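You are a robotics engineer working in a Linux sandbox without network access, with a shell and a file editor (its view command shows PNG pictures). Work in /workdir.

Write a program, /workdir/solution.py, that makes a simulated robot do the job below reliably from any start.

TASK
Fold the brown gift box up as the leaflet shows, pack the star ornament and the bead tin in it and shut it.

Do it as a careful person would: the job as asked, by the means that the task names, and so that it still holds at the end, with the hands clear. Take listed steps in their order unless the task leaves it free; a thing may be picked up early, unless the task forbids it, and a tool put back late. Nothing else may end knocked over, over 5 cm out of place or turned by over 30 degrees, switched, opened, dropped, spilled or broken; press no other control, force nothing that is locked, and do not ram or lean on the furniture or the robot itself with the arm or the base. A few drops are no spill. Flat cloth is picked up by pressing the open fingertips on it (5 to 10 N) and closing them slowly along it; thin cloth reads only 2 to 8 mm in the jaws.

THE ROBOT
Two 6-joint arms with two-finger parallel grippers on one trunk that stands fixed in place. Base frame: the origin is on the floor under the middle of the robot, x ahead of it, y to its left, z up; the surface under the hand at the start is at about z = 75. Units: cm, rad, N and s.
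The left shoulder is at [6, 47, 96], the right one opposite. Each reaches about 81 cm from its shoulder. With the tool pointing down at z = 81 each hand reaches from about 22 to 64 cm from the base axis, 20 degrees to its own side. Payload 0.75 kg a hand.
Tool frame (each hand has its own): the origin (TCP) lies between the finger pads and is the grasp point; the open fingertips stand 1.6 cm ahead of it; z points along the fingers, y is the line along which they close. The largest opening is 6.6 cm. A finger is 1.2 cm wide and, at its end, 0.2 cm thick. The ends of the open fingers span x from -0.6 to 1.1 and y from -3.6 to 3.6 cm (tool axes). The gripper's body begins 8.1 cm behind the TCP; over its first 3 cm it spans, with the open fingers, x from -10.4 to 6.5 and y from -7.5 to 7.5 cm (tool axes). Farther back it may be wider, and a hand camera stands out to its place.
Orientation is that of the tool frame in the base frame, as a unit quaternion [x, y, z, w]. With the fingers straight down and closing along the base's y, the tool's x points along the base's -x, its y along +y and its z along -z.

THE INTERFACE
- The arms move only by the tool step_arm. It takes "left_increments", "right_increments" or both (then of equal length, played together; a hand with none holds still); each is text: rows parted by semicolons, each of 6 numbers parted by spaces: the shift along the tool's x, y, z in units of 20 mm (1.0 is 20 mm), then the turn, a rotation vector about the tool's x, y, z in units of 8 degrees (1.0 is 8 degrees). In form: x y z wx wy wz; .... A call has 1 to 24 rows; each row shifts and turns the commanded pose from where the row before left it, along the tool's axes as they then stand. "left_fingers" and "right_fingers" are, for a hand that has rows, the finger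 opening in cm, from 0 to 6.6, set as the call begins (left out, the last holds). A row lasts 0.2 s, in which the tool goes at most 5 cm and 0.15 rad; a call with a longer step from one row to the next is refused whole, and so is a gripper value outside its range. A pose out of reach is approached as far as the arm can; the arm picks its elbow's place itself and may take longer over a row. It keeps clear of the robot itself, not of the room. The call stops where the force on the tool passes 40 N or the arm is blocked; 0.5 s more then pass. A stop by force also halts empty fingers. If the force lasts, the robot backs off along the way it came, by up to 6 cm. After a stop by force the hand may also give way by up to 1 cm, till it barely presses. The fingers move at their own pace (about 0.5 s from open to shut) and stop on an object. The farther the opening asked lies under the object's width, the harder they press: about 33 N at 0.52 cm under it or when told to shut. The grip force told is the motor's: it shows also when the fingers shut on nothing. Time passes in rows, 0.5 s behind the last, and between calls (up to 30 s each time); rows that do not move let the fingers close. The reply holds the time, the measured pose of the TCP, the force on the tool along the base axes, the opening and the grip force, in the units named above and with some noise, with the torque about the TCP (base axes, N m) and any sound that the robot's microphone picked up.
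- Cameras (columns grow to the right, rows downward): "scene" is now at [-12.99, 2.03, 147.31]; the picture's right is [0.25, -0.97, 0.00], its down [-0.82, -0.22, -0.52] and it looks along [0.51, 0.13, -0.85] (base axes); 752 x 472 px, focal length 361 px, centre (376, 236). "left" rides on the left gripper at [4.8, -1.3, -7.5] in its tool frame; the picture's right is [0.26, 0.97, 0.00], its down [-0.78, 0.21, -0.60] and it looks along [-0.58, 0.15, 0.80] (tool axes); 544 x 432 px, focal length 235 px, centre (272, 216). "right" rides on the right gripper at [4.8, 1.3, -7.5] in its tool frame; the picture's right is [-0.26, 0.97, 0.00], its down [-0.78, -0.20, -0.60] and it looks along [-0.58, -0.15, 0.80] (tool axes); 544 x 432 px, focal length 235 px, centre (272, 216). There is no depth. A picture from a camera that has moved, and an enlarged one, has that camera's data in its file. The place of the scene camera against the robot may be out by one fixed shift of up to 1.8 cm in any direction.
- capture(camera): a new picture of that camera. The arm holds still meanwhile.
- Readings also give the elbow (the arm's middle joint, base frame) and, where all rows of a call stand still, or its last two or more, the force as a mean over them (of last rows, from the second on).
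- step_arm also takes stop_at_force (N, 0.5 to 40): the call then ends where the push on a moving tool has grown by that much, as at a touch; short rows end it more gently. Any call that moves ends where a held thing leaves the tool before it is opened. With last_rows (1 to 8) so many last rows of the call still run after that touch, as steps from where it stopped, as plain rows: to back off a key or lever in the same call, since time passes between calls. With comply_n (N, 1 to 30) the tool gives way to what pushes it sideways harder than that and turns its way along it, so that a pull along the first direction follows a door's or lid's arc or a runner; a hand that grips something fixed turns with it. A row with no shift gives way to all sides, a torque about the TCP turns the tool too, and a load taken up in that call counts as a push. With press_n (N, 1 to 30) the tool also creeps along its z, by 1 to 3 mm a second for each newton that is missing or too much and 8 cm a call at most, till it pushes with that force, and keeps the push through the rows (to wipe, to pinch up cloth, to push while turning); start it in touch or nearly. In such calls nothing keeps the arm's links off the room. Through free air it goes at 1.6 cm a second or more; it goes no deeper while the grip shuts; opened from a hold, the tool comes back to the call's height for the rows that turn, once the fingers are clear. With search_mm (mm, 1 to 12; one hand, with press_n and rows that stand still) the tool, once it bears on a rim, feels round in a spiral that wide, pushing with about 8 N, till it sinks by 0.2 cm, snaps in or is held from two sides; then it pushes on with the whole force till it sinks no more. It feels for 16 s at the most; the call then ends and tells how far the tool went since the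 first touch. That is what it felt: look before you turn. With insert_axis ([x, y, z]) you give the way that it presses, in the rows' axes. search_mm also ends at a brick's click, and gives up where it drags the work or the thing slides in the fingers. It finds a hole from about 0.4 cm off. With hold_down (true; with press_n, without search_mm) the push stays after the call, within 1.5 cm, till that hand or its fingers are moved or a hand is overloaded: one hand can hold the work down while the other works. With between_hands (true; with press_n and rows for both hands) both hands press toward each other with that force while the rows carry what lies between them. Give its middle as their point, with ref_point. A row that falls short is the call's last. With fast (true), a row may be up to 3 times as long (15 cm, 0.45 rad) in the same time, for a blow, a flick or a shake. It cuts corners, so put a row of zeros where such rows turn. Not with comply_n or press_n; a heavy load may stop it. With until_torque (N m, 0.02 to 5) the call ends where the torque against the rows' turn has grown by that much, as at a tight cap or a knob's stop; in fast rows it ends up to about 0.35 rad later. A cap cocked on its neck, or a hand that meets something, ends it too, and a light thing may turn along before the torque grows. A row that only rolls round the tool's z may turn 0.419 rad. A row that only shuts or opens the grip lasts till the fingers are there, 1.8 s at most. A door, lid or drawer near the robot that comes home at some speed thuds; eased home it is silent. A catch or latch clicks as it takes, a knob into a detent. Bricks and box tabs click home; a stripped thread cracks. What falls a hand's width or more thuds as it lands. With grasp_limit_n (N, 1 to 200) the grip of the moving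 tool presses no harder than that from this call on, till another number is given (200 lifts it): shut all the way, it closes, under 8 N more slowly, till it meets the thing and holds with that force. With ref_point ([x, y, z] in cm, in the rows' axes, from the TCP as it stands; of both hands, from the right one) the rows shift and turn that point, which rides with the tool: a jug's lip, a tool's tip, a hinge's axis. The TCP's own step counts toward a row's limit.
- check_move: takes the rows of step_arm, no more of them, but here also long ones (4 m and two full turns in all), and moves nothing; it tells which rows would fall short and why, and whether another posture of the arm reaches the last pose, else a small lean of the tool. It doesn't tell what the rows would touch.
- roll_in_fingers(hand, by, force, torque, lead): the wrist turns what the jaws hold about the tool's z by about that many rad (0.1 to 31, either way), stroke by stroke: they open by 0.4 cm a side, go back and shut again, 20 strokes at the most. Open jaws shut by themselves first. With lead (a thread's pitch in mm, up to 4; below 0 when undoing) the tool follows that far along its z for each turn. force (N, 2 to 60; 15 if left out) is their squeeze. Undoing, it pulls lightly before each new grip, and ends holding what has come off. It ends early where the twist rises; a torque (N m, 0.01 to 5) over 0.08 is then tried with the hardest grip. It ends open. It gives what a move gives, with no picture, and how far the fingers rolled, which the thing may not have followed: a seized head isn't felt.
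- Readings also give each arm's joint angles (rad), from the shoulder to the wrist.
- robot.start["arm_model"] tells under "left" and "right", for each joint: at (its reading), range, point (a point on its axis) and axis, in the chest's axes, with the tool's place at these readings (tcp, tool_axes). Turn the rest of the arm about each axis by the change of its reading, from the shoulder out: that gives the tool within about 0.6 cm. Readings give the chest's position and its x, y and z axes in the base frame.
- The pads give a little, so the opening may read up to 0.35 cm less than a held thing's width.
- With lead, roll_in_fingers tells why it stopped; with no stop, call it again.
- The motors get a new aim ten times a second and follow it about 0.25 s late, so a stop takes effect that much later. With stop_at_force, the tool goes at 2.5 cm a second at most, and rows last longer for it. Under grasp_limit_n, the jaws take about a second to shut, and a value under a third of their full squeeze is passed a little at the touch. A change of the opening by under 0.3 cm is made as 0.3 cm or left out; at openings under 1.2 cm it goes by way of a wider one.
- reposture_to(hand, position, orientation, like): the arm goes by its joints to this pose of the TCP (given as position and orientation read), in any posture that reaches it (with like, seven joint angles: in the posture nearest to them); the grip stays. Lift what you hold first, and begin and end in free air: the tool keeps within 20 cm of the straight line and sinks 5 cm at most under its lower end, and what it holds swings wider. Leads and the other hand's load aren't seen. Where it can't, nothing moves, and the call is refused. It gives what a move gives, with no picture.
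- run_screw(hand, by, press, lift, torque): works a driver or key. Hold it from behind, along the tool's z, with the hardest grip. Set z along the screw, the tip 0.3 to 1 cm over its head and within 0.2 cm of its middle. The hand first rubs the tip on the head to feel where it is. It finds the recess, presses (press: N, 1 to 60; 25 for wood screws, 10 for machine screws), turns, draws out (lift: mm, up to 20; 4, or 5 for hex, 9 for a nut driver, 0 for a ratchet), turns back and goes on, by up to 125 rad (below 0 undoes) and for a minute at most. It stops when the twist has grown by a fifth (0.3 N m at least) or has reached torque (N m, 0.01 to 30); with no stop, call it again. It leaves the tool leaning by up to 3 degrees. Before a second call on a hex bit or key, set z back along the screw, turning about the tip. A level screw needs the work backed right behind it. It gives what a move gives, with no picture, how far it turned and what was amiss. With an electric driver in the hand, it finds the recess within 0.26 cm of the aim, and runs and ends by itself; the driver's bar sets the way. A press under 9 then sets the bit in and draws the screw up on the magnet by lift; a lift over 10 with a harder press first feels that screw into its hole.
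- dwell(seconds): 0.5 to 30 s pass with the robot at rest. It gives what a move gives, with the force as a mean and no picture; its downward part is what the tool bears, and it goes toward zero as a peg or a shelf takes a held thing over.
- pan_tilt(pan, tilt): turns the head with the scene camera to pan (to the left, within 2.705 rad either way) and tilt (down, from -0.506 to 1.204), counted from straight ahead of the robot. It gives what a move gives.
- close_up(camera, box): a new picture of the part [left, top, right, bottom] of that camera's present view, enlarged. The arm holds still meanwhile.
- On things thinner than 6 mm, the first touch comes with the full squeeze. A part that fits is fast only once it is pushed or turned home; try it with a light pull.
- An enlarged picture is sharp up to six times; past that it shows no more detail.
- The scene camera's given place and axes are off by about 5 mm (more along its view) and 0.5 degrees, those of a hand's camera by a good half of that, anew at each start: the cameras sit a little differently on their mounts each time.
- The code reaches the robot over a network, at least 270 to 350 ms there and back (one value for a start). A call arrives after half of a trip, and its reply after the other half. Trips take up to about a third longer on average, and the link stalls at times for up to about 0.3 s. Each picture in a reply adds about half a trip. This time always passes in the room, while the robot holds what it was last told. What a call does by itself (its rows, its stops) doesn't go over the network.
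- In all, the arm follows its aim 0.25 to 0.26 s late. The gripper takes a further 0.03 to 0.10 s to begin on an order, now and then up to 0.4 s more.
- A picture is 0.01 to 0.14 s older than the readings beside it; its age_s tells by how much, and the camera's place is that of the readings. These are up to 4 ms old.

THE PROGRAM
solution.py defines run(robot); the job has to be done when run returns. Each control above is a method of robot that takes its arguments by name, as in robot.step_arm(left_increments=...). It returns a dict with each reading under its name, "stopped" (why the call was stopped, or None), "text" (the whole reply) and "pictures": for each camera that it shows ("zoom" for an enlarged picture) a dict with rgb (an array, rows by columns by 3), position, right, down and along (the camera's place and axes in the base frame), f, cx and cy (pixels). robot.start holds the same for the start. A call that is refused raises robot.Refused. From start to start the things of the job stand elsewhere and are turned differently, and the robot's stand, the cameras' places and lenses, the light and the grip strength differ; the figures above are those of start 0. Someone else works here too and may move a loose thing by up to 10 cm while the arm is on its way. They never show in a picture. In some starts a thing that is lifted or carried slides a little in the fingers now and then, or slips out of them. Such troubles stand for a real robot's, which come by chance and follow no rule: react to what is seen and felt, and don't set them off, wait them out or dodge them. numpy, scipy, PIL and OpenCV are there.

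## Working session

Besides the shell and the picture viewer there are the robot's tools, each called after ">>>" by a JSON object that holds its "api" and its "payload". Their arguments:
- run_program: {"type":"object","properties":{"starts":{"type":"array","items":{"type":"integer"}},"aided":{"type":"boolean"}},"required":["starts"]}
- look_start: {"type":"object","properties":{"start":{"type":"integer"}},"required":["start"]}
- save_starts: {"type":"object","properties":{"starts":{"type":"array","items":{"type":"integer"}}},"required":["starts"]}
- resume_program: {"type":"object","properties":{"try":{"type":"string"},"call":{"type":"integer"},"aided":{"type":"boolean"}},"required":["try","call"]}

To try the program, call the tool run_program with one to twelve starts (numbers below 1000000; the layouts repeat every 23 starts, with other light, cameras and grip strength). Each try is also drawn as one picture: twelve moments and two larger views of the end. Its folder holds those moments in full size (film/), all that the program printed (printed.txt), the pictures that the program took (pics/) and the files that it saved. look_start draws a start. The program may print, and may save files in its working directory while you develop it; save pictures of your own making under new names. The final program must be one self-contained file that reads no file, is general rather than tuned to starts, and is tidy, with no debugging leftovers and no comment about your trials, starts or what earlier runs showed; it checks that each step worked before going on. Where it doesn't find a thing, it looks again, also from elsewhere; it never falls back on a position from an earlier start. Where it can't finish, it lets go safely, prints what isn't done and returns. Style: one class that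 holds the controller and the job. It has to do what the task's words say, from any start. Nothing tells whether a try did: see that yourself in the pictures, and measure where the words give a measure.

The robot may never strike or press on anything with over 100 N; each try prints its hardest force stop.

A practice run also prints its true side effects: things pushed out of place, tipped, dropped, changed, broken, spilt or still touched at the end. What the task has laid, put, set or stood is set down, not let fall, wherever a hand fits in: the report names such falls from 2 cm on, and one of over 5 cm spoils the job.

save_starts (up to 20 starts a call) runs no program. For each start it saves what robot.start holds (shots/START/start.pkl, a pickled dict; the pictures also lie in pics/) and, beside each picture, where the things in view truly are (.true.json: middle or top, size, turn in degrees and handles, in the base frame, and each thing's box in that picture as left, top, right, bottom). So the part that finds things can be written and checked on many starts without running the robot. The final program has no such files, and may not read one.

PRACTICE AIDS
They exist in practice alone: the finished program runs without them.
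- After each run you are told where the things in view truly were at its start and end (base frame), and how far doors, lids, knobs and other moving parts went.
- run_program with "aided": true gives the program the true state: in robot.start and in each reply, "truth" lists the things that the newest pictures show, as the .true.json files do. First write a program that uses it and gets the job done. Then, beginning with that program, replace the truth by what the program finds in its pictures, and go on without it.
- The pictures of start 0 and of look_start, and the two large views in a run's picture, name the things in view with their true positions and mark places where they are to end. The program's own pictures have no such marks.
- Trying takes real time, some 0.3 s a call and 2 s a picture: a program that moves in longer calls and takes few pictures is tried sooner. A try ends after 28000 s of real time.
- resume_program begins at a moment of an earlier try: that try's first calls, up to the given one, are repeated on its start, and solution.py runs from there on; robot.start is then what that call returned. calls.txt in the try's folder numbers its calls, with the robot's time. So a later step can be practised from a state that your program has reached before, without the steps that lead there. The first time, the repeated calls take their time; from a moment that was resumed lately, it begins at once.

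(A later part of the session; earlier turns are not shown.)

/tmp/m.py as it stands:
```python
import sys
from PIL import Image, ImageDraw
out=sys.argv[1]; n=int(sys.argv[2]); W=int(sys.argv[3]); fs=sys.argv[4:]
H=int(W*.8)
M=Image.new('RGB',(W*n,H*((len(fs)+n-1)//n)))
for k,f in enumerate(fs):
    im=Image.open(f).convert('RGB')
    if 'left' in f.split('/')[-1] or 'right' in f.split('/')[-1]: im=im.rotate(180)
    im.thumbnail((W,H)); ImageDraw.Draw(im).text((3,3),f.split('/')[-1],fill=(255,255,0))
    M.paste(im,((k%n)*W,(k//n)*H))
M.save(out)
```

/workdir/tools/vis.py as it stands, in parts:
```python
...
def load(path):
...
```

View /tmp/v111.png

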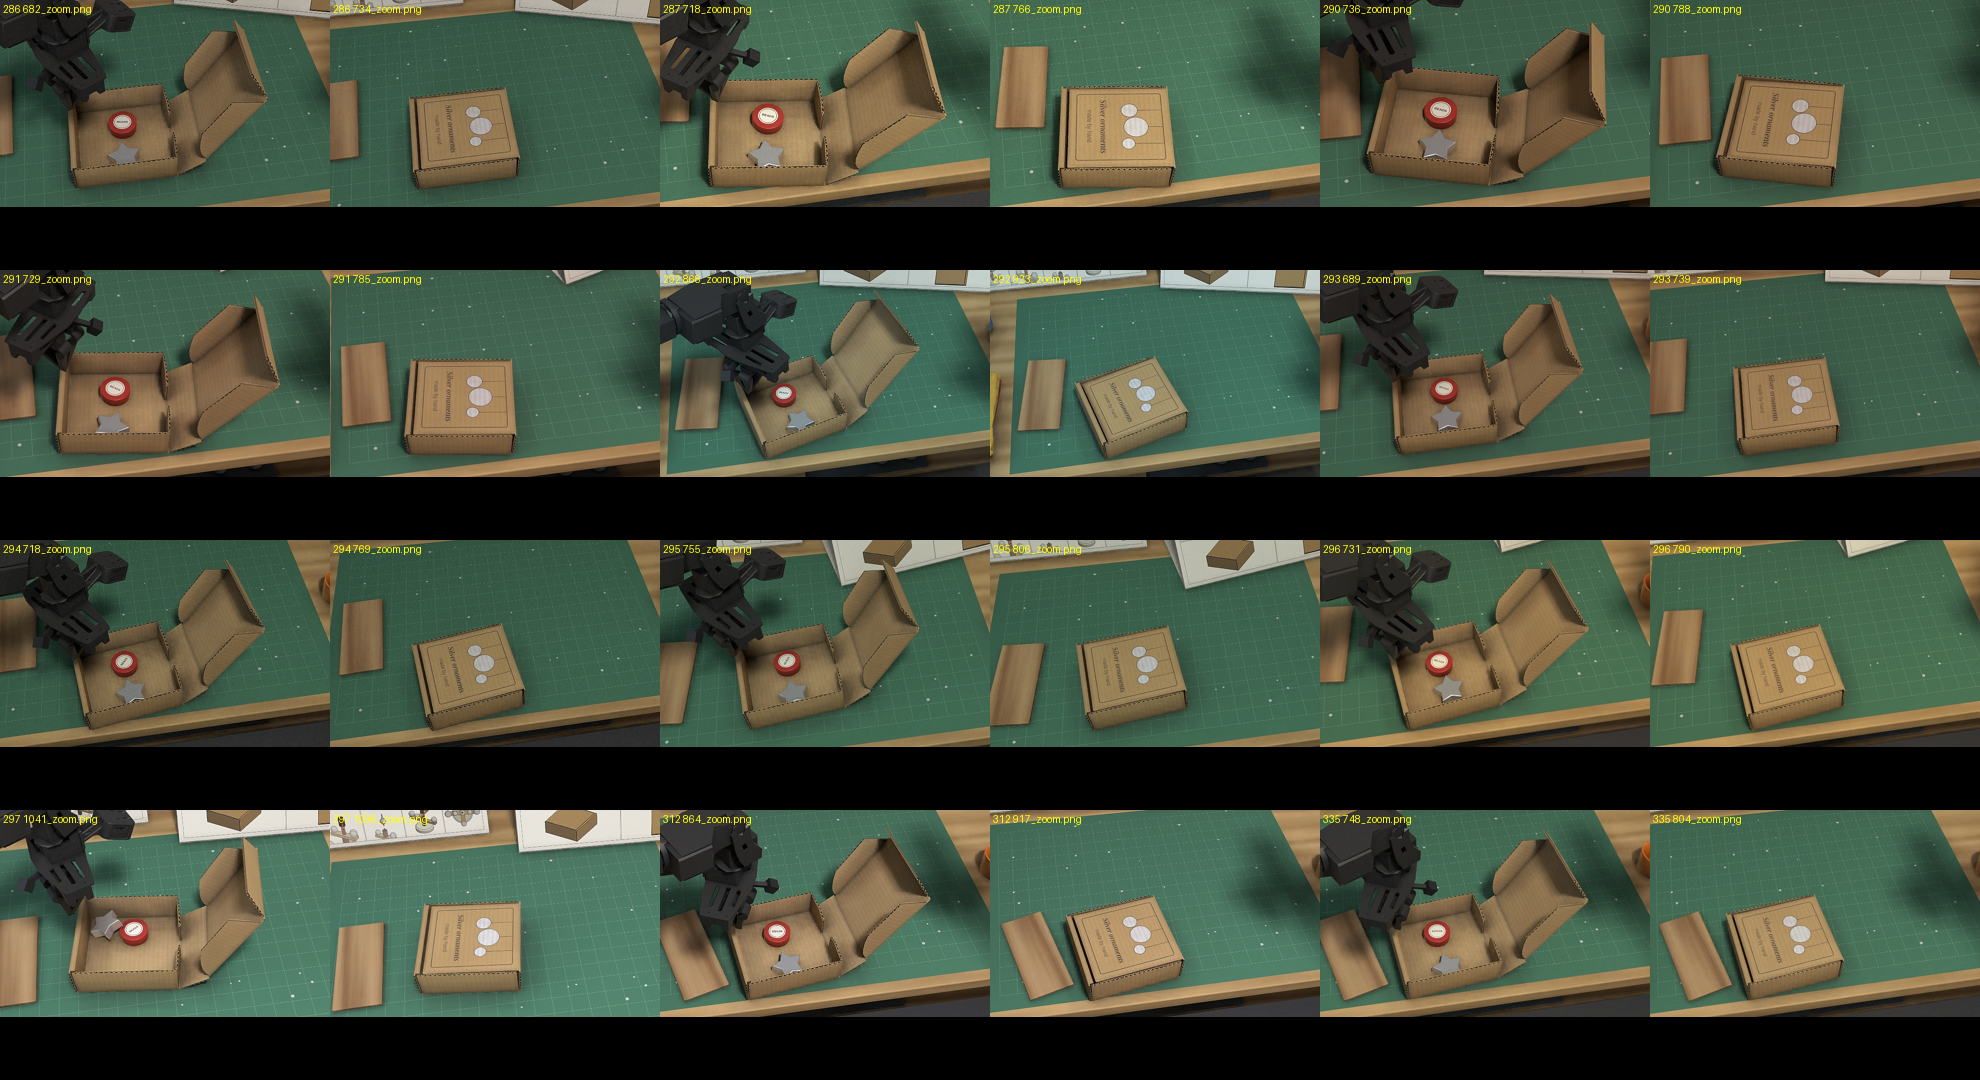

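View /workdir/runs/111_start297/film.png

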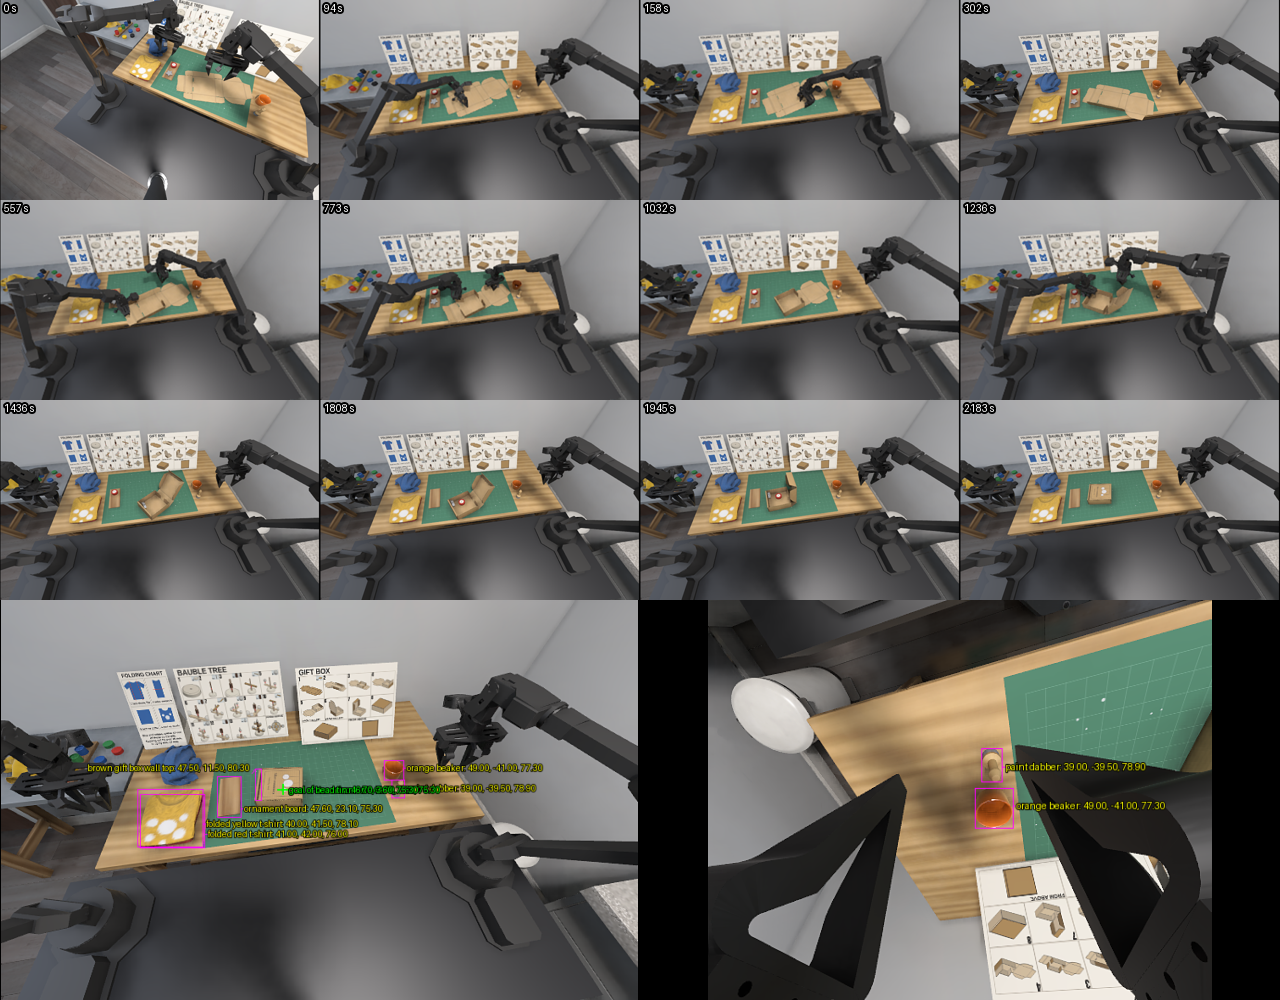

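```bash
cd /workdir; ls runs/111_start297/pics/*.png | xargs -n1 basename | sort -n | awk -F_ '$1>640' | tr '\n' ' '; echo; grep -n -i "stop" runs/111_start297/calls.txt | head -20; sed -n 640,660p runs/111_start297/calls.txt | cut -c1-200
```

```text
648_left.png 649_right.png 652_zoom.png 653_scene.png 654_zoom.png 656_left.png 657_zoom.png 658_left.png 662_left.png 673_left.png 677_zoom.png 678_zoom.png 679_scene.png 680_zoom.png 683_right.png 684_zoom.png 685_right.png 690_right.png 696_right.png 701_zoom.png 702_scene.png 703_zoom.png 704_scene.png 706_left.png 707_zoom.png 716_left.png 718_zoom.png 720_left.png 721_zoom.png 722_left.png 723_left.png 725_zoom.png 726_scene.png 727_zoom.png 729_left.png 730_zoom.png 731_left.png 732_left.png 734_zoom.png 735_scene.png 736_zoom.png 738_left.png 739_zoom.png 740_left.png 743_left.png 761_left.png 762_left.png 764_zoom.png 766_left.png 767_zoom.png 778_right.png 795_left.png 797_left.png 798_zoom.png 819_left.png 820_right.png 825_zoom.png 826_zoom.png 827_scene.png 829_left.png 830_zoom.png 839_left.png 841_zoom.png 842_zoom.png 844_left.png 845_zoom.png 851_left.png 855_zoom.png 856_zoom.png 858_left.png 859_zoom.png 868_right.png 883_left.png 884_right.png 888_zoom.png 890_left.png 891_zoom.png 897_left.png 899_zoom.png 900_scene.png 902_left.png 903_zoom.png 911_left.png 913_zoom.png 915_left.png 916_zoom.png 928_right.png 944_left.png 946_left.png 947_zoom.png 971_left.png 972_right.png 977_zoom.png 978_zoom.png 979_zoom.png 980_scene.png 982_left.png 983_zoom.png 992_left.png 995_zoom.png 996_zoom.png 998_left.png 999_zoom.png 1008_right.png 1022_left.png 1023_right.png 1026_zoom.png 1027_scene.png 1029_left.png 1030_zoom.png 1036_left.png 1038_zoom.png 1040_left.png 1041_zoom.png 1053_right.png 1069_left.png 1071_left.png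 1072_zoom.png 1090_left.png 1091_right.png 1095_zoom.png 1096_zoom.png 
640 1420.6 s step_arm
641 1421.6 s step_arm
642 1423.0 s step_arm
643 1424.4 s step_arm
644 1424.7 s capture
645 1425.9 s reposture_to
646 1431.6 s step_arm
647 1432.8 s step_arm
648 1433.9 s reposture_to
649 1434.2 s close_up
650 1434.8 s capture
651 1435.5 s close_up
652 1436.2 s capture
653 1443.3 s step_arm
654 1443.6 s capture
655 1444.1 s close_up
656 1445.4 s step_arm
657 1446.5 s step_arm
658 1447.5 s step_arm
659 1448.6 s step_arm
660 1450.0 s step_arm
```

```bash
cd /workdir; grep -n "def " src/f_job.py src/e_planner.py src/c_control.py src/d_vision.py | cut -c1-160
```

```text
src/f_job.py:4:    def locked(self):
src/f_job.py:7:    def attempt(self, aim, action, *arguments):
src/f_job.py:15:    def let_go(self):
src/f_job.py:19:    def clear_away(self):
src/f_job.py:23:    def review(self):
src/f_job.py:42:    def insist(self, goal, lack, step, tries):
src/f_job.py:56:    def reach(self, way, tip, jaws, searching=False):
src/f_job.py:75:    def take(self, way, grip, jaws=2.5, depth=2.1, thickness=(.1, .6)):
src/f_job.py:82:    def hold_front(self, way):
src/f_job.py:91:    def on_top(self, way):
src/f_job.py:95:    def press_top(self, way):
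src/f_job.py:106:    def bear_on(self, way, spot, force):
src/f_job.py:111:    def lift_off(self, hand, path, upright, jaws=None):
src/f_job.py:113:        def free():
src/f_job.py:126:    def overbend(self, hand, name, grip, top, rest):
src/f_job.py:135:    def draw_lid(self, way, path, pull, seconds):
src/f_job.py:142:    def look_round(self):
src/f_job.py:158:    def overlook(self, hand, spot):
src/f_job.py:166:    def pinch(self, name, angle, way):
src/f_job.py:174:        def pivot(height, roll, opening=jaws):
src/f_job.py:177:        def touch(pose, finger):
src/f_job.py:200:    def gather(self, name, way):
src/f_job.py:215:    def fold_side(self, name):
src/f_job.py:235:    def fold_ear(self, name):
src/f_job.py:247:    def loosen_inner(self):
src/f_job.py:250:    def curl_front(self):
src/f_job.py:269:    def push_front(self):
src/f_job.py:283:    def stand_sides(self, way):
src/f_job.py:295:    def press_tabs(self, way, presser):
src/f_job.py:311:    def roll_front(self):
src/f_job.py:335:    def unroll(self, way, path):
src/f_job.py:342:    def fold_front(self):
src/f_job.py:357:    def fold_back(self):
src/f_job.py:384:    def fold_wing(self, name):
src/f_job.py:391:    def fold_flap(self):
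src/f_job.py:402:    def seek(self, name):
src/f_job.py:416:    def spot(self, name):
src/f_job.py:421:    def unpacked(self, name):
src/f_job.py:425:    def pack(self, name):
src/f_job.py:449:    def pick_up(self, name, way):
src/f_job.py:453:        def pose():
src/f_job.py:468:    def steady_front(self, way):
src/f_job.py:476:    def tuck_flap(self, way, pusher):
src/f_job.py:513:    def press_lid(self, way):
src/f_job.py:520:    def reopen(self):
src/f_job.py:528:    def shut(self):
src/f_job.py:539:        def first():
src/f_job.py:564:    def goals(self):
src/f_job.py:566:        def crease(name, way, least, step, tries=4):
src/f_job.py:569:        def thing(name):
src/f_job.py:584:    def run(self):
src/f_job.py:597:def run(robot):
src/e_planner.py:4:    def strain(self, hand, places, task, obstacles=None):
src/e_planner.py:19:    def crowding(self, places, shape):
src/e_planner.py:25:    def passage(self):
src/e_planner.py:31:    def weigh(self, key, places):
src/e_planner.py:49:    def plan(self):
src/e_planner.py:62:    def tabulate(self, key):
src/e_planner.py:70:    def blame(stage, place, ways):
src/e_planner.py:76:    def disfavour(self, key, places):
src/e_planner.py:84:    def choose(self, key, extra=0., held=None):
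src/e_planner.py:94:    def begin(self, key, extra=0., task=None):
src/e_planner.py:109:    def move_box(self, worth, bid):
src/e_planner.py:133:    def haul(self, hand, worth, lift=.3):
src/e_planner.py:142:        def hindrance(route):
src/c_control.py:21:    def __init__(self, robot):
src/c_control.py:37:    def box(self):
src/c_control.py:40:    def shape(self):
src/c_control.py:43:    def angle(self, *names):
src/c_control.py:46:    def doubt(self, index, deviation):
src/c_control.py:50:    def expect(self, angles):
src/c_control.py:58:    def reading(self, hand):
src/c_control.py:63:    def joints(self, hand):
src/c_control.py:66:    def opening(self, hand):
src/c_control.py:69:    def tool(self, hand, joints):
src/c_control.py:74:    def solve(self, hand, tool):
src/c_control.py:79:    def attainable(self, hand, tool):
src/c_control.py:83:    def tool_for(self, hand, tip):
src/c_control.py:86:    def tip(self, hand, measured=False):
src/c_control.py:91:    def interpolate(self, hand, steps, pace, swing):
src/c_control.py:109:    def compensate(self, hand, joints, force):
src/c_control.py:121:    def call(self, control, **arguments):
src/c_control.py:130:    def pause(self, seconds):
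src/c_control.py:133:    def anchor(self, hand):
src/c_control.py:140:    def send(self, commands, jaws, **options):
src/c_control.py:171:    def play(self, rows, jaws, free=False, **options):
src/c_control.py:179:    def go(self, hand, *steps, jaws=None, pace=3., swing=6.5, wait=0, **options):
src/c_control.py:184:    def go_together(self, paths, pace=3., swing=6.5):
src/c_control.py:187:    def settle(self, hand, *steps, jaws=None):
src/c_control.py:201:    def grip(self, hand, jaws, rows=3, force=200):
src/c_control.py:204:    def seize(self, hand, least=.1, most=.6, force=200):
src/c_control.py:212:    def elbow_room(self, hand, tools, opening):
src/c_control.py:220:    def withdraw(self, hand, distance=4.5):
src/c_control.py:237:    def travel(self, hand, goal, jaws=None):
src/c_control.py:244:        def escapes(pose):
src/c_control.py:270:    def allowed(self, hand, path):
src/c_control.py:279:    def parked(self, hand):
src/c_control.py:282:    def park(self, hand):
src/d_vision.py:4:    def camera_pose(self, view):
src/d_vision.py:12:    def pixels(self, view, points):
src/d_vision.py:15:    def snap(self, camera, around=None):
src/d_vision.py:32:    def evidence(self, view):
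src/d_vision.py:45:    def search(self, view, image, points, weights, place, height, spans, steps):
src/d_vision.py:63:    def sight_box(self, view, spans):
src/d_vision.py:85:    def sensitivity(self, view, points, across, panels):
src/d_vision.py:87:        def about(pivots, axes):
src/d_vision.py:103:    def update(self, rows, prior, information):
src/d_vision.py:110:    def edges(self, view, shape, panels, reach):
src/d_vision.py:144:    def agreement(self, view, shape, panels, par=.3):
src/d_vision.py:149:    def fit(self, views, panels, reaches, nudge=0.):
src/d_vision.py:163:    def coverage(self, view, shape, evidence):
src/d_vision.py:176:    def scan(self, views):
src/d_vision.py:181:        def support(creases, shape):
src/d_vision.py:187:        def improve(shape):
src/d_vision.py:199:    def register(self, views):
src/d_vision.py:203:        def outcome(view=None, aside=None):
src/d_vision.py:221:    def refit(self, views, searching=False):
src/d_vision.py:237:    def recognise(self, views):
src/d_vision.py:242:    def shows_lying(self, camera, reach):
src/d_vision.py:251:    def locate(self):
src/d_vision.py:262:    def look_down(self):
src/d_vision.py:275:    def survey(self):
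src/d_vision.py:306:    def find_thing(self, name, view, guess, spans):
src/d_vision.py:310:        def match(look):
src/d_vision.py:320:    def floor(self, place):
```

```bash
cd /workdir; P=runs/111_start297/pics; python /tmp/m.py /tmp/a.png 5 390 $P/654_zoom.png $P/657_zoom.png $P/658_left.png $P/662_left.png $P/673_left.png $P/677_zoom.png $P/678_zoom.png $P/683_right.png $P/685_right.png $P/690_right.png $P/696_right.png $P/703_zoom.png $P/716_left.png $P/718_zoom.png $P/722_left.png $P/723_left.png $P/731_left.png $P/740_left.png $P/761_left.png $P/767_zoom.png; sed -n 400,467p src/f_job.py; sed -n 300,330p src/d_vision.py
```

```text
        self.go(way.hand, flap_grip(way, 0, 44, 12, 68), pace=2)

    def seek(self, name):
        """Look for a thing all over the mat: from the head, then in the box and round it with the hands."""
        self.survey()
        middle, spans = (*self.mat.mean(0), 0), np.ptp(self.mat, axis=0) / 2 + 4
        found = self.find_thing(name, self.snap('scene', grid(*(self.mat.T + (-5, 5)), [MAT_HEIGHT])), middle, spans)
        for hand, aside in (('left', 0), ('left', 20), ('right', -20)):
            if found is None:
                found = self.find_thing(name, self.overlook(hand, self.state[PLACE][:2] + (0, aside)), middle, spans)
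                self.park(hand)
        if found is None:
            raise RuntimeError('it is not to be seen')
        self.things[name] = found
        return lying(found.place, found.height)

    def spot(self, name):
        """Where a thing was last seen, in the box frame."""
        found = self.things.get(name)
        return apply(inverse(self.box()), [(*found.place[:2], 0)])[0, :2] if found else np.full(2, 99.)

    def unpacked(self, name):
        """What a thing lacks of being packed; one that has fallen into the box is worth two tries at setting it down."""
        return BARRED if np.abs(self.spot(name)).max() > 6 else 3 * (name not in self.set_down)

    def pack(self, name):
        thing, pose = THINGS[name], self.seek(name)
        if not self.unpacked(name):
            return
        self.set_down.discard(name)
        effort = [self.strain(hand, self.state[None, PLACE], fetching(thing, inverse(self.box()) @ pose), self.bounds).min() for hand in HANDS]
        self.begin(('seat', name), np.array(effort)[:, None])
        other, seats = self.spot(*THINGS.keys() - {name}), np.vstack([thing.seat, grid((-3.5, 3.5), (-3.4, 3))])
        seat = seats[np.minimum(np.linalg.norm(seats - other, axis=1), 5.8).argmax()]
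        fetch = fetching(thing, inverse(self.box()) @ pose, seat, self.shape())
        costs = np.vstack([self.strain(hand, self.state[None, PLACE], fetch, self.bounds) for hand in HANDS])
        way = way_of(fetch, *np.unravel_index(costs.argmin(), costs.shape))
        place = self.pick_up(name, way)
        self.go(way.hand, *ferry(thing, way, place, seat, self.shape()), pace=2.2)
        self.settle(way.hand, seated(thing, way, seat, 1.4))
        self.seize(way.hand, *thing.width, force=15)
        self.go(way.hand, seated(thing, way, seat), (seated(thing, way, seat), down(4)), pace=.6)
        self.grip(way.hand, self.opening(way.hand) + 1.1)
        self.arms[way.hand].gripping = self.arms[way.hand].holding = False
        self.set_down.add(name)
        self.go(way.hand, above(self.tip(way.hand), 6), free=True)
        self.engaged.remove(way.hand)
        self.things[name] = self.find_thing(name, self.snap(way.hand), place_of(self.box() @ shift(*seat)), (4, 4))

    def pick_up(self, name, way):
        """Close in on a thing by the hand's own camera and lift it; gives the place that it had in the box frame."""
        thing, hand, found = THINGS[name], way.hand, self.things[name]

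        def pose():
            return inverse(self.box()) @ lying(found.place, found.height)

        grip = thing_grip(thing, way)
        self.reach(way, back_off(pose() @ grip, 7), WIDE)
        for _ in range(2):
            before, found = found, self.find_thing(name, self.snap(hand), found.place, (11, 11))
            if found is None or np.linalg.norm((found.place - before.place)[:2]) > 2.5:
                raise RuntimeError('it has moved')
            self.settle(hand, above(pose() @ grip, 2.6))
        for height in (0, 1.5):
            self.go(hand, above(pose() @ grip, height), pace=1.2)
            self.seize(hand, *thing.width, force=15)
        return place_of(pose())

                self.clutter.append(block((*-half, -1), (*half, top), shift(*centre, MAT_HEIGHT) @ rz(yaw)))
        self.bounds = [block((-99, -199, 0), (19, 199, 84.5)), block((far - 1, -199, 0), (199, 199, 140)),
                       block((30, -199, 0), (199, right - 2, 85)), block((0, left + 1, 0), (199, 199, 81))]
        self.obstacles = self.bounds + [(frame, low - .5, high + .5) for frame, low, high in self.clutter]
        return True

    def find_thing(self, name, view, guess, spans):
        """Where the star or the tin is seen, with the height that it stands at, or None."""
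        thing = THINGS[name]

        def match(look):
            place, height, reach = np.array(guess, float), MAT_HEIGHT + BOARD_HEIGHT, (*spans, thing.twist)
            for steps in ([(.7, 12), (.2, 4)], [(.2, 3), (.07, 1)]):
                place, score = self.search(view, getattr(view, thing.colour), *look, place, height, reach, steps)
                height, reach = self.floor(place), (.8, .8, min(thing.twist, 6))
            return Record(place=place, height=height, score=score)

        found = max(map(match, thing.looks), key=lambda found: found.score)
        return found if found.score > .45 else None

    def floor(self, place):
        """The height of what lies under a place: the base of the box, the board or the mat."""
        point = np.array([(*place[:2], MAT_HEIGHT)])
        if np.abs(apply(inverse(self.box()), point)[0, :2]).max() < 7.6:
            return MAT_HEIGHT + CARD
        boards = [part for part in self.clutter if part[2][:2].max() > 6.5]
        return MAT_HEIGHT + BOARD_HEIGHT * (clearance(point, 0, boards) < 0)
```

View /tmp/a.png

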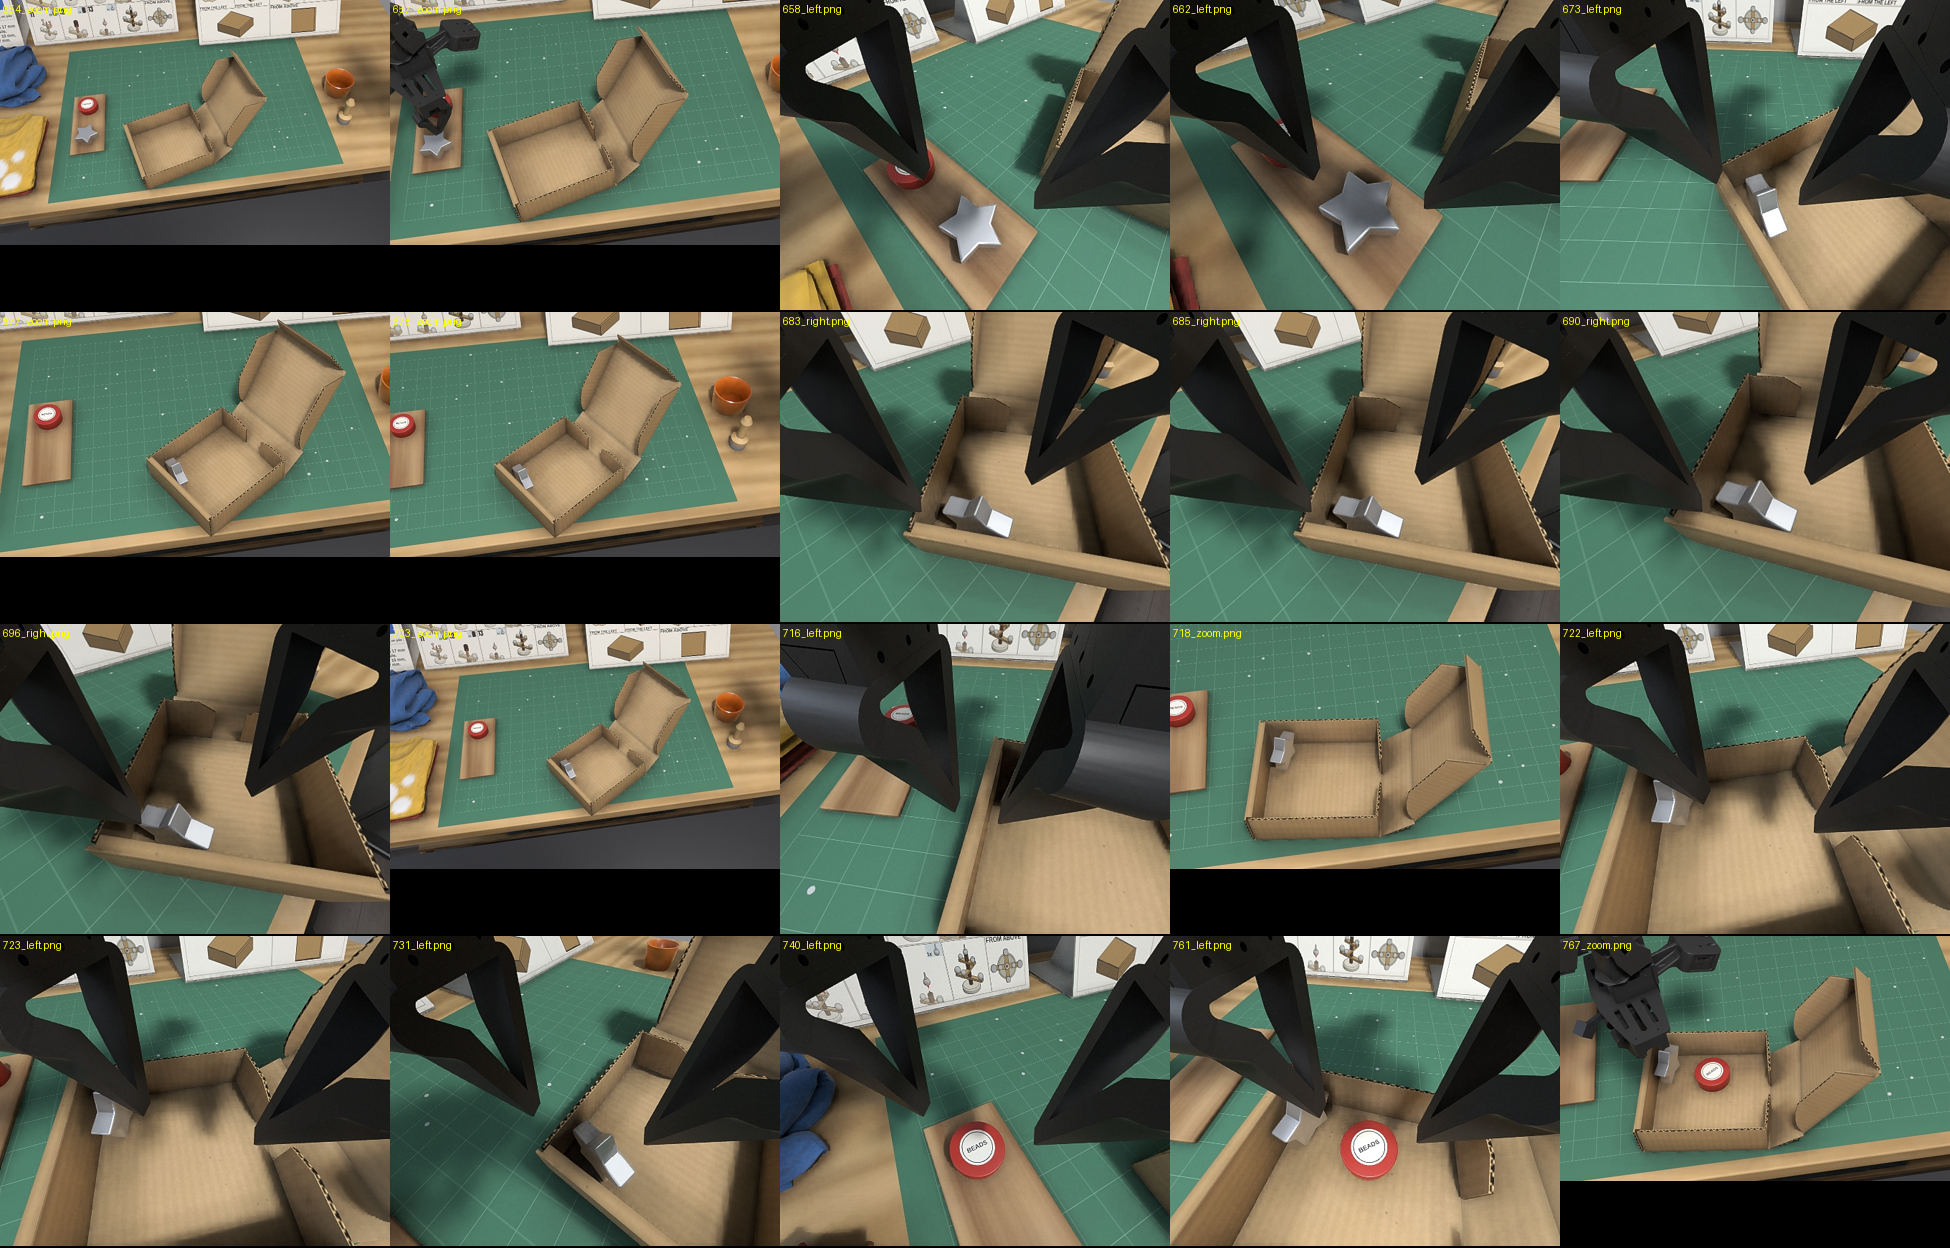

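```bash
cd /workdir; sed -n 655,700p runs/111_start297/calls.txt | cut -c1-200; python - <<'EOF'
import json
for n in ('658_left','662_left','673_left'):
    print(n,json.load(open(f'/workdir/runs/111_start297/pics/{n}.json')))
EOF
grep -n "def ferry" -A22 src/b_stages.py; grep -n "def seated" -A8 src/b_stages.py;  grep -n "def fetching" -A22 src/b_stages.py; grep -n "^THINGS" -A12 src/*.py
```

```text
655 1444.1 s close_up
656 1445.4 s step_arm
657 1446.5 s step_arm
658 1447.5 s step_arm
659 1448.6 s step_arm
660 1450.0 s step_arm
661 1451.7 s step_arm
662 1455.2 s step_arm
663 1457.0 s step_arm
664 1457.3 s capture
665 1462.1 s step_arm
666 1462.5 s close_up
667 1468.0 s step_arm
668 1468.4 s capture
669 1468.9 s close_up
670 1469.5 s capture
671 1470.0 s capture
672 1475.5 s step_arm
673 1475.8 s close_up
674 1476.4 s capture
675 1477.1 s close_up
676 1482.7 s step_arm
677 1483.0 s capture
678 1483.6 s close_up
679 1484.2 s capture
680 1484.7 s capture
681 1490.1 s step_arm
682 1490.5 s close_up
683 1491.1 s capture
684 1491.8 s close_up
685 1496.7 s step_arm
686 1497.0 s capture
687 1497.5 s close_up
688 1498.2 s capture
689 1499.6 s step_arm
690 1500.6 s step_arm
691 1501.0 s capture
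692 1502.2 s step_arm
693 1503.3 s step_arm
694 1504.3 s step_arm
695 1505.3 s step_arm
696 1506.8 s step_arm
697 1510.2 s step_arm
698 1511.4 s step_arm
699 1513.9 s step_arm
700 1517.5 s step_arm
658_left {'position': [40.11, 25.99, 92.05], 'right': [0.6542, 0.7521, -0.079], 'down': [0.6436, -0.4988, 0.5805], 'along': [0.3972, -0.4306, -0.8105], 'f': 235.4, 'cx': 272.0, 'cy': 216.0, 'age_s': 0.022}
662_left {'position': [40.01, 26.27, 88.04], 'right': [0.6518, 0.7537, -0.0831], 'down': [0.6443, -0.4926, 0.585], 'along': [0.4, -0.435, -0.8068], 'f': 235.4, 'cx': 272.0, 'cy': 216.0, 'age_s': 0.047}
673_left {'position': [30.71, 2.57, 92.46], 'right': [-0.0825, 0.9959, -0.0371], 'down': [0.8386, 0.0895, 0.5374], 'along': [0.5385, 0.0132, -0.8425], 'f': 235.4, 'cx': 272.0, 'cy': 216.0, 'age_s': 0.039}
182:def ferry(thing, way, place, seat, shape):
183-    """From over a thing's place to over its seat, keeping low till the box is near."""
184-    parts = np.linspace(0, 1, int(np.linalg.norm(seat - place[:2]) / 2) + 2)
185-    spots, rim = place[:2] + parts[:, None] * (seat - place[:2]), rim_points(shape)
186-    in_the_way = (cdist(spots, rim[:, :2]) < 5.5) & (np.abs(place[:2]).max() > 6)
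187-    heights = np.maximum.accumulate((in_the_way * (rim[:, 2] + 1.5)).max(1, initial=3.5))
188-    swing = (way.heading - way.turn - place[2] + 180) % 360 - 180
189-    return [shift(*spot, height) @ rz(place[2] + part * swing) @ thing_grip(thing, way)
190-            for part, spot, height in zip(parts, spots, heights)]
191-
192-
193-def top_press(way):
194-    return shift(way.along, 7.53, 5.6) @ ry(way.lean) @ rz(way.spin) @ DOWN
195-
196-
197-def front_press(way):
198-    return shift(way.along, 7.6, 5.55) @ rz(way.heading) @ rx(-50) @ DOWN
199-
200-
201-def lid_push(way, back, lid, out, slope, *_, gap=0.):
202-    """The upper finger on the lid, the lower one behind the back wall."""
203-    contact = panel_frame('lid', dict(back=back, lid=lid)) @ shift(0, out, -CARD / 2 - gap)
204-    return shift(*contact[:3, 3]) @ rx(90 - slope) @ pointing(way.lean, SWING_JAWS / 2)
178:def seated(thing, way, seat, height=0.):
179-    return shift(*seat, CARD + height) @ rz(way.heading - way.turn) @ thing_grip(thing, way)
180-
181-
182-def ferry(thing, way, place, seat, shape):
183-    """From over a thing's place to over its seat, keeping low till the box is near."""
184-    parts = np.linspace(0, 1, int(np.linalg.norm(seat - place[:2]) / 2) + 2)
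185-    spots, rim = place[:2] + parts[:, None] * (seat - place[:2]), rim_points(shape)
186-    in_the_way = (cdist(spots, rim[:, :2]) < 5.5) & (np.abs(place[:2]).max() > 6)
274:def fetching(thing, pose, seat=None, shape=None):
275-    """Take a thing that lies at a pose in the box frame and, if a seat is given, set it down there."""
276-    def path(way):
277-        grip = pose @ thing_grip(thing, way)
278-        onward = ferry(thing, way, place_of(pose), seat, shape) + [seated(thing, way, seat)] if shape else []
279-        return [back_off(grip, 7), grip] + onward
280-
281-    return task(path, plain, shape, ('base',), 5.8, room=1.5, turn=thing.turns, lean=leans(30), heading=range(0, 360, 30))
282-
283-
284-def ear_task(name, shape):
285-    return task(lambda way: [back_off(ear_grip(name, way, shape.get(name, 0), 78), 4.6)]
286-                + [ear_grip(name, way, angle) for angle in np.linspace(shape.get(name, 0), EAR_BEND, 7)]
287-                + [back_off(ear_grip(name, way, 86), 4)], plain, lean=leans(24, 6))
288-
289-
290-def wing_task(name, shape):
291-    return task(lambda way: [back_off(wing_grip(name, way, shape, shape.get(name, 0)), 4)]
292-                + [wing_grip(name, way, shape, angle) for angle in np.linspace(shape.get(name, 0), WING_BEND, 7)]
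293-                + [back_off(wing_grip(name, way, shape, 90), 4)], lambda way: np.abs(way.lean - 24) / 12,
294-                shape, (name, 'flap', 'lid'), lean=(14, 19, 24, 30, 36))
295-
296-
src/b_stages.py:21:THINGS = {
src/b_stages.py-22-    'star ornament': Record(
src/b_stages.py-23-        colour='silver', twist=36, turns=np.arange(0, 360, 72), middle=-.8, width=(2.7, 5.2), seat=(-3.3, -.2),
src/b_stages.py-24-        looks=[marks([ring(2.4, 5), ring(1.9, 5, -9), ring(1.9, 5, 9), ring(1.2, 5, 36), ring(.6, 5)],
src/b_stages.py-25-                     [ring(1.9, 5, 36), ring(2.4, 5, -16), ring(2.4, 5, 16), ring(3.2, 10), ring(2.7, 5, 36)])]),
src/b_stages.py-26-    'bead tin': Record(
src/b_stages.py-27-        colour='red', twist=0, turns=np.arange(0, 180, 20), middle=0., width=(4.1, 5.2), seat=(3.3, -.2),
src/b_stages.py-28-        looks=[marks([ring(1.85, 16), ring(2.2, 16, 11)], [ring(1.3, 16), ring(2.7, 16, 11)]),
src/b_stages.py-29-               marks([ring(.9, 12), ring(2.2, 16), ring(2.2, 16, 11, .2)], [ring(2.9, 16, 0, .85), ring(3.4, 16, 11, .85)])]),
src/b_stages.py-30-}
src/b_stages.py-31-
src/b_stages.py-32-# ---------------------------------------------------------------------------- the hands' paths
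src/b_stages.py-33-#
```

```bash
cd /workdir; sed -n 1,135p src/f_job.py
```

```text
    # ------------------------------------------------------------------------ what the steps have in common

    def locked(self):
        return self.clicks > 0 and self.angle('front') > 80

    def attempt(self, aim, action, *arguments):
        try:
            action(*arguments)
        except RuntimeError as trouble:
            print(f'Trying to {aim}: {trouble}.')
            return False
        return True

    def let_go(self):
        for hand in self.engaged[::-1]:
            self.attempt('let go', self.withdraw, hand)

    def clear_away(self):
        for hand in HANDS * 2:
            self.attempt('clear away', self.park, hand)

    def review(self):
        """Let go, the hand that came last first, and look at the box from where the hands are and from above.

        A lid may spring open some seconds after it was let go, so it is always judged once more from a later picture.
        """
        self.let_go()
        views = [self.snap(hand) for hand in HANDS if not self.parked(hand)]
        self.clear_away()
        view, stayed = self.look_down()
        if self.recognise([view] + views * stayed) and not self.swung:
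            return
        if self.locked():
            self.unsure.update(SPRUNG_OPEN)
            view, _ = self.look_down()
        else:
            self.expect(self.shape())
        if not self.recognise([view]):
            raise RuntimeError('the box does not look as it should')

    def insist(self, goal, lack, step, tries):
        """Do a step till the pictures show that nothing is lacking; each near miss earns a little leniency."""
        leniency = 0
        for _ in range(tries):
            before, self.chosen = lack(), None
            if before <= leniency:
                return True
            leniency = min(leniency + 1.5, LENIENCY) if before < 10 else 0
            smooth = self.attempt(goal, step)
            self.review()
            if self.chosen and not (smooth and lack() < before - 4):
                self.blame(*self.chosen)
        return lack() <= LENIENCY

    def reach(self, way, tip, jaws, searching=False):
        """Bring a hand to where its work begins, and make sure that the box is still where it was."""
        self.withdraw(way.hand)
        self.arms[way.hand].flip = way.flip
        tool = self.tool_for(way.hand, tip)
        centres, radii = (part[:-2 * len(FINGER)] for part in arm_balls(way.hand, tool, jaws))
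        if clearance(centres, radii, self.obstacles + [TABLE]) < -.7:
            raise RuntimeError(f'there is no room for the {way.hand} hand')
        self.travel(way.hand, tool, jaws)
        views = [self.snap(way.hand)]
        if not self.engaged:
            view, stayed = self.look_down()
            if not stayed:
                raise RuntimeError('the box has moved')
            views.append(view)
        elif searching:
            views.append(self.snap('scene'))
        self.refit(views, searching)

    def take(self, way, grip, jaws=2.5, depth=2.1, thickness=(.1, .6)):
        """Clasp a panel; `grip` gives the tip frame by the estimate as it then stands."""
        self.reach(way, back_off(grip(), depth + 2.5), jaws)
        self.settle(way.hand, back_off(grip(), depth + .7))
        self.go(way.hand, grip(), pace=1.5)
        self.seize(way.hand, *thickness)

    def hold_front(self, way):
        """Each grip on the front wall works its tabs a little loose, so they are pressed home again from time to time."""
        if self.grips_left <= 0:
            (presser,), _ = self.choose(('press',))
            self.press_top(presser)
            self.park(presser.hand)
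        self.grips_left -= 1
        self.take(way, lambda: front_grip(way), depth=3.6, thickness=(.55, 1.3))

    def on_top(self, way):
        """A loaded finger drifts toward its shoulder, so it is set down on the farther part of the front wall's top."""
        return shift(y=-.18 * np.sign(apply(inverse(self.box()), [SHOULDER[way.hand]])[0, 1])) @ top_press(way)

    def press_top(self, way):
        spot = self.on_top(way)
        self.bear_on(way, spot, 32)
        self.pause(1.5)
        height = self.tip(way.hand, measured=True)[2, 3]
        self.go(way.hand, spot, above(spot, 1.5))
        if height < 4.7:
            self.stages['press', ].failures.append((self.state[PLACE].copy(), (way.index[0], 0)))
            raise RuntimeError('the finger has slipped off the front wall')
        self.grips_left = 4

    def bear_on(self, way, spot, force):
        self.reach(way, back_off(spot, 5), 0)
        self.settle(way.hand, above(spot, .8))
        self.go(way.hand, spot, (spot, down(force)), pace=1.2)

    def lift_off(self, hand, path, upright, jaws=None):
        """A slanting fingertip may stick in the card and lift the box with it; pressed down more upright, it comes free."""
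        def free():
            return self.shows_lying(hand, 1.2) or self.shows_lying('scene', .25)

        self.go(hand, *path, jaws=jaws, free=True)
        self.engaged.remove(hand)
        if not free():
            for force in (12, 16, 20):
                self.go(hand, above(upright, 1), upright, (upright, down(force)), pace=.6, wait=2)
                self.go(hand, upright, above(upright, 1.5), path[-1], pace=1)
                if free():
                    break
            raise RuntimeError('the box has come away with the finger')

    def overbend(self, hand, name, grip, top, rest):
        """Card springs back, so take a crease well past its place, let it set there and ease it back."""
        start = self.angle(name)
        top = next((angle for angle in range(top, top - 12, -2) if self.attainable(hand, self.tool_for(hand, grip(angle + 1)))), top)
        self.expect({name: rest})
        self.go(hand, *[grip(angle) for angle in np.linspace(start, top, 12)])
        self.pause(5)
        self.go(hand, *[grip(angle) for angle in np.linspace(top, rest + 2, 7)])

    def draw_lid(self, way, path, pull, seconds):
```

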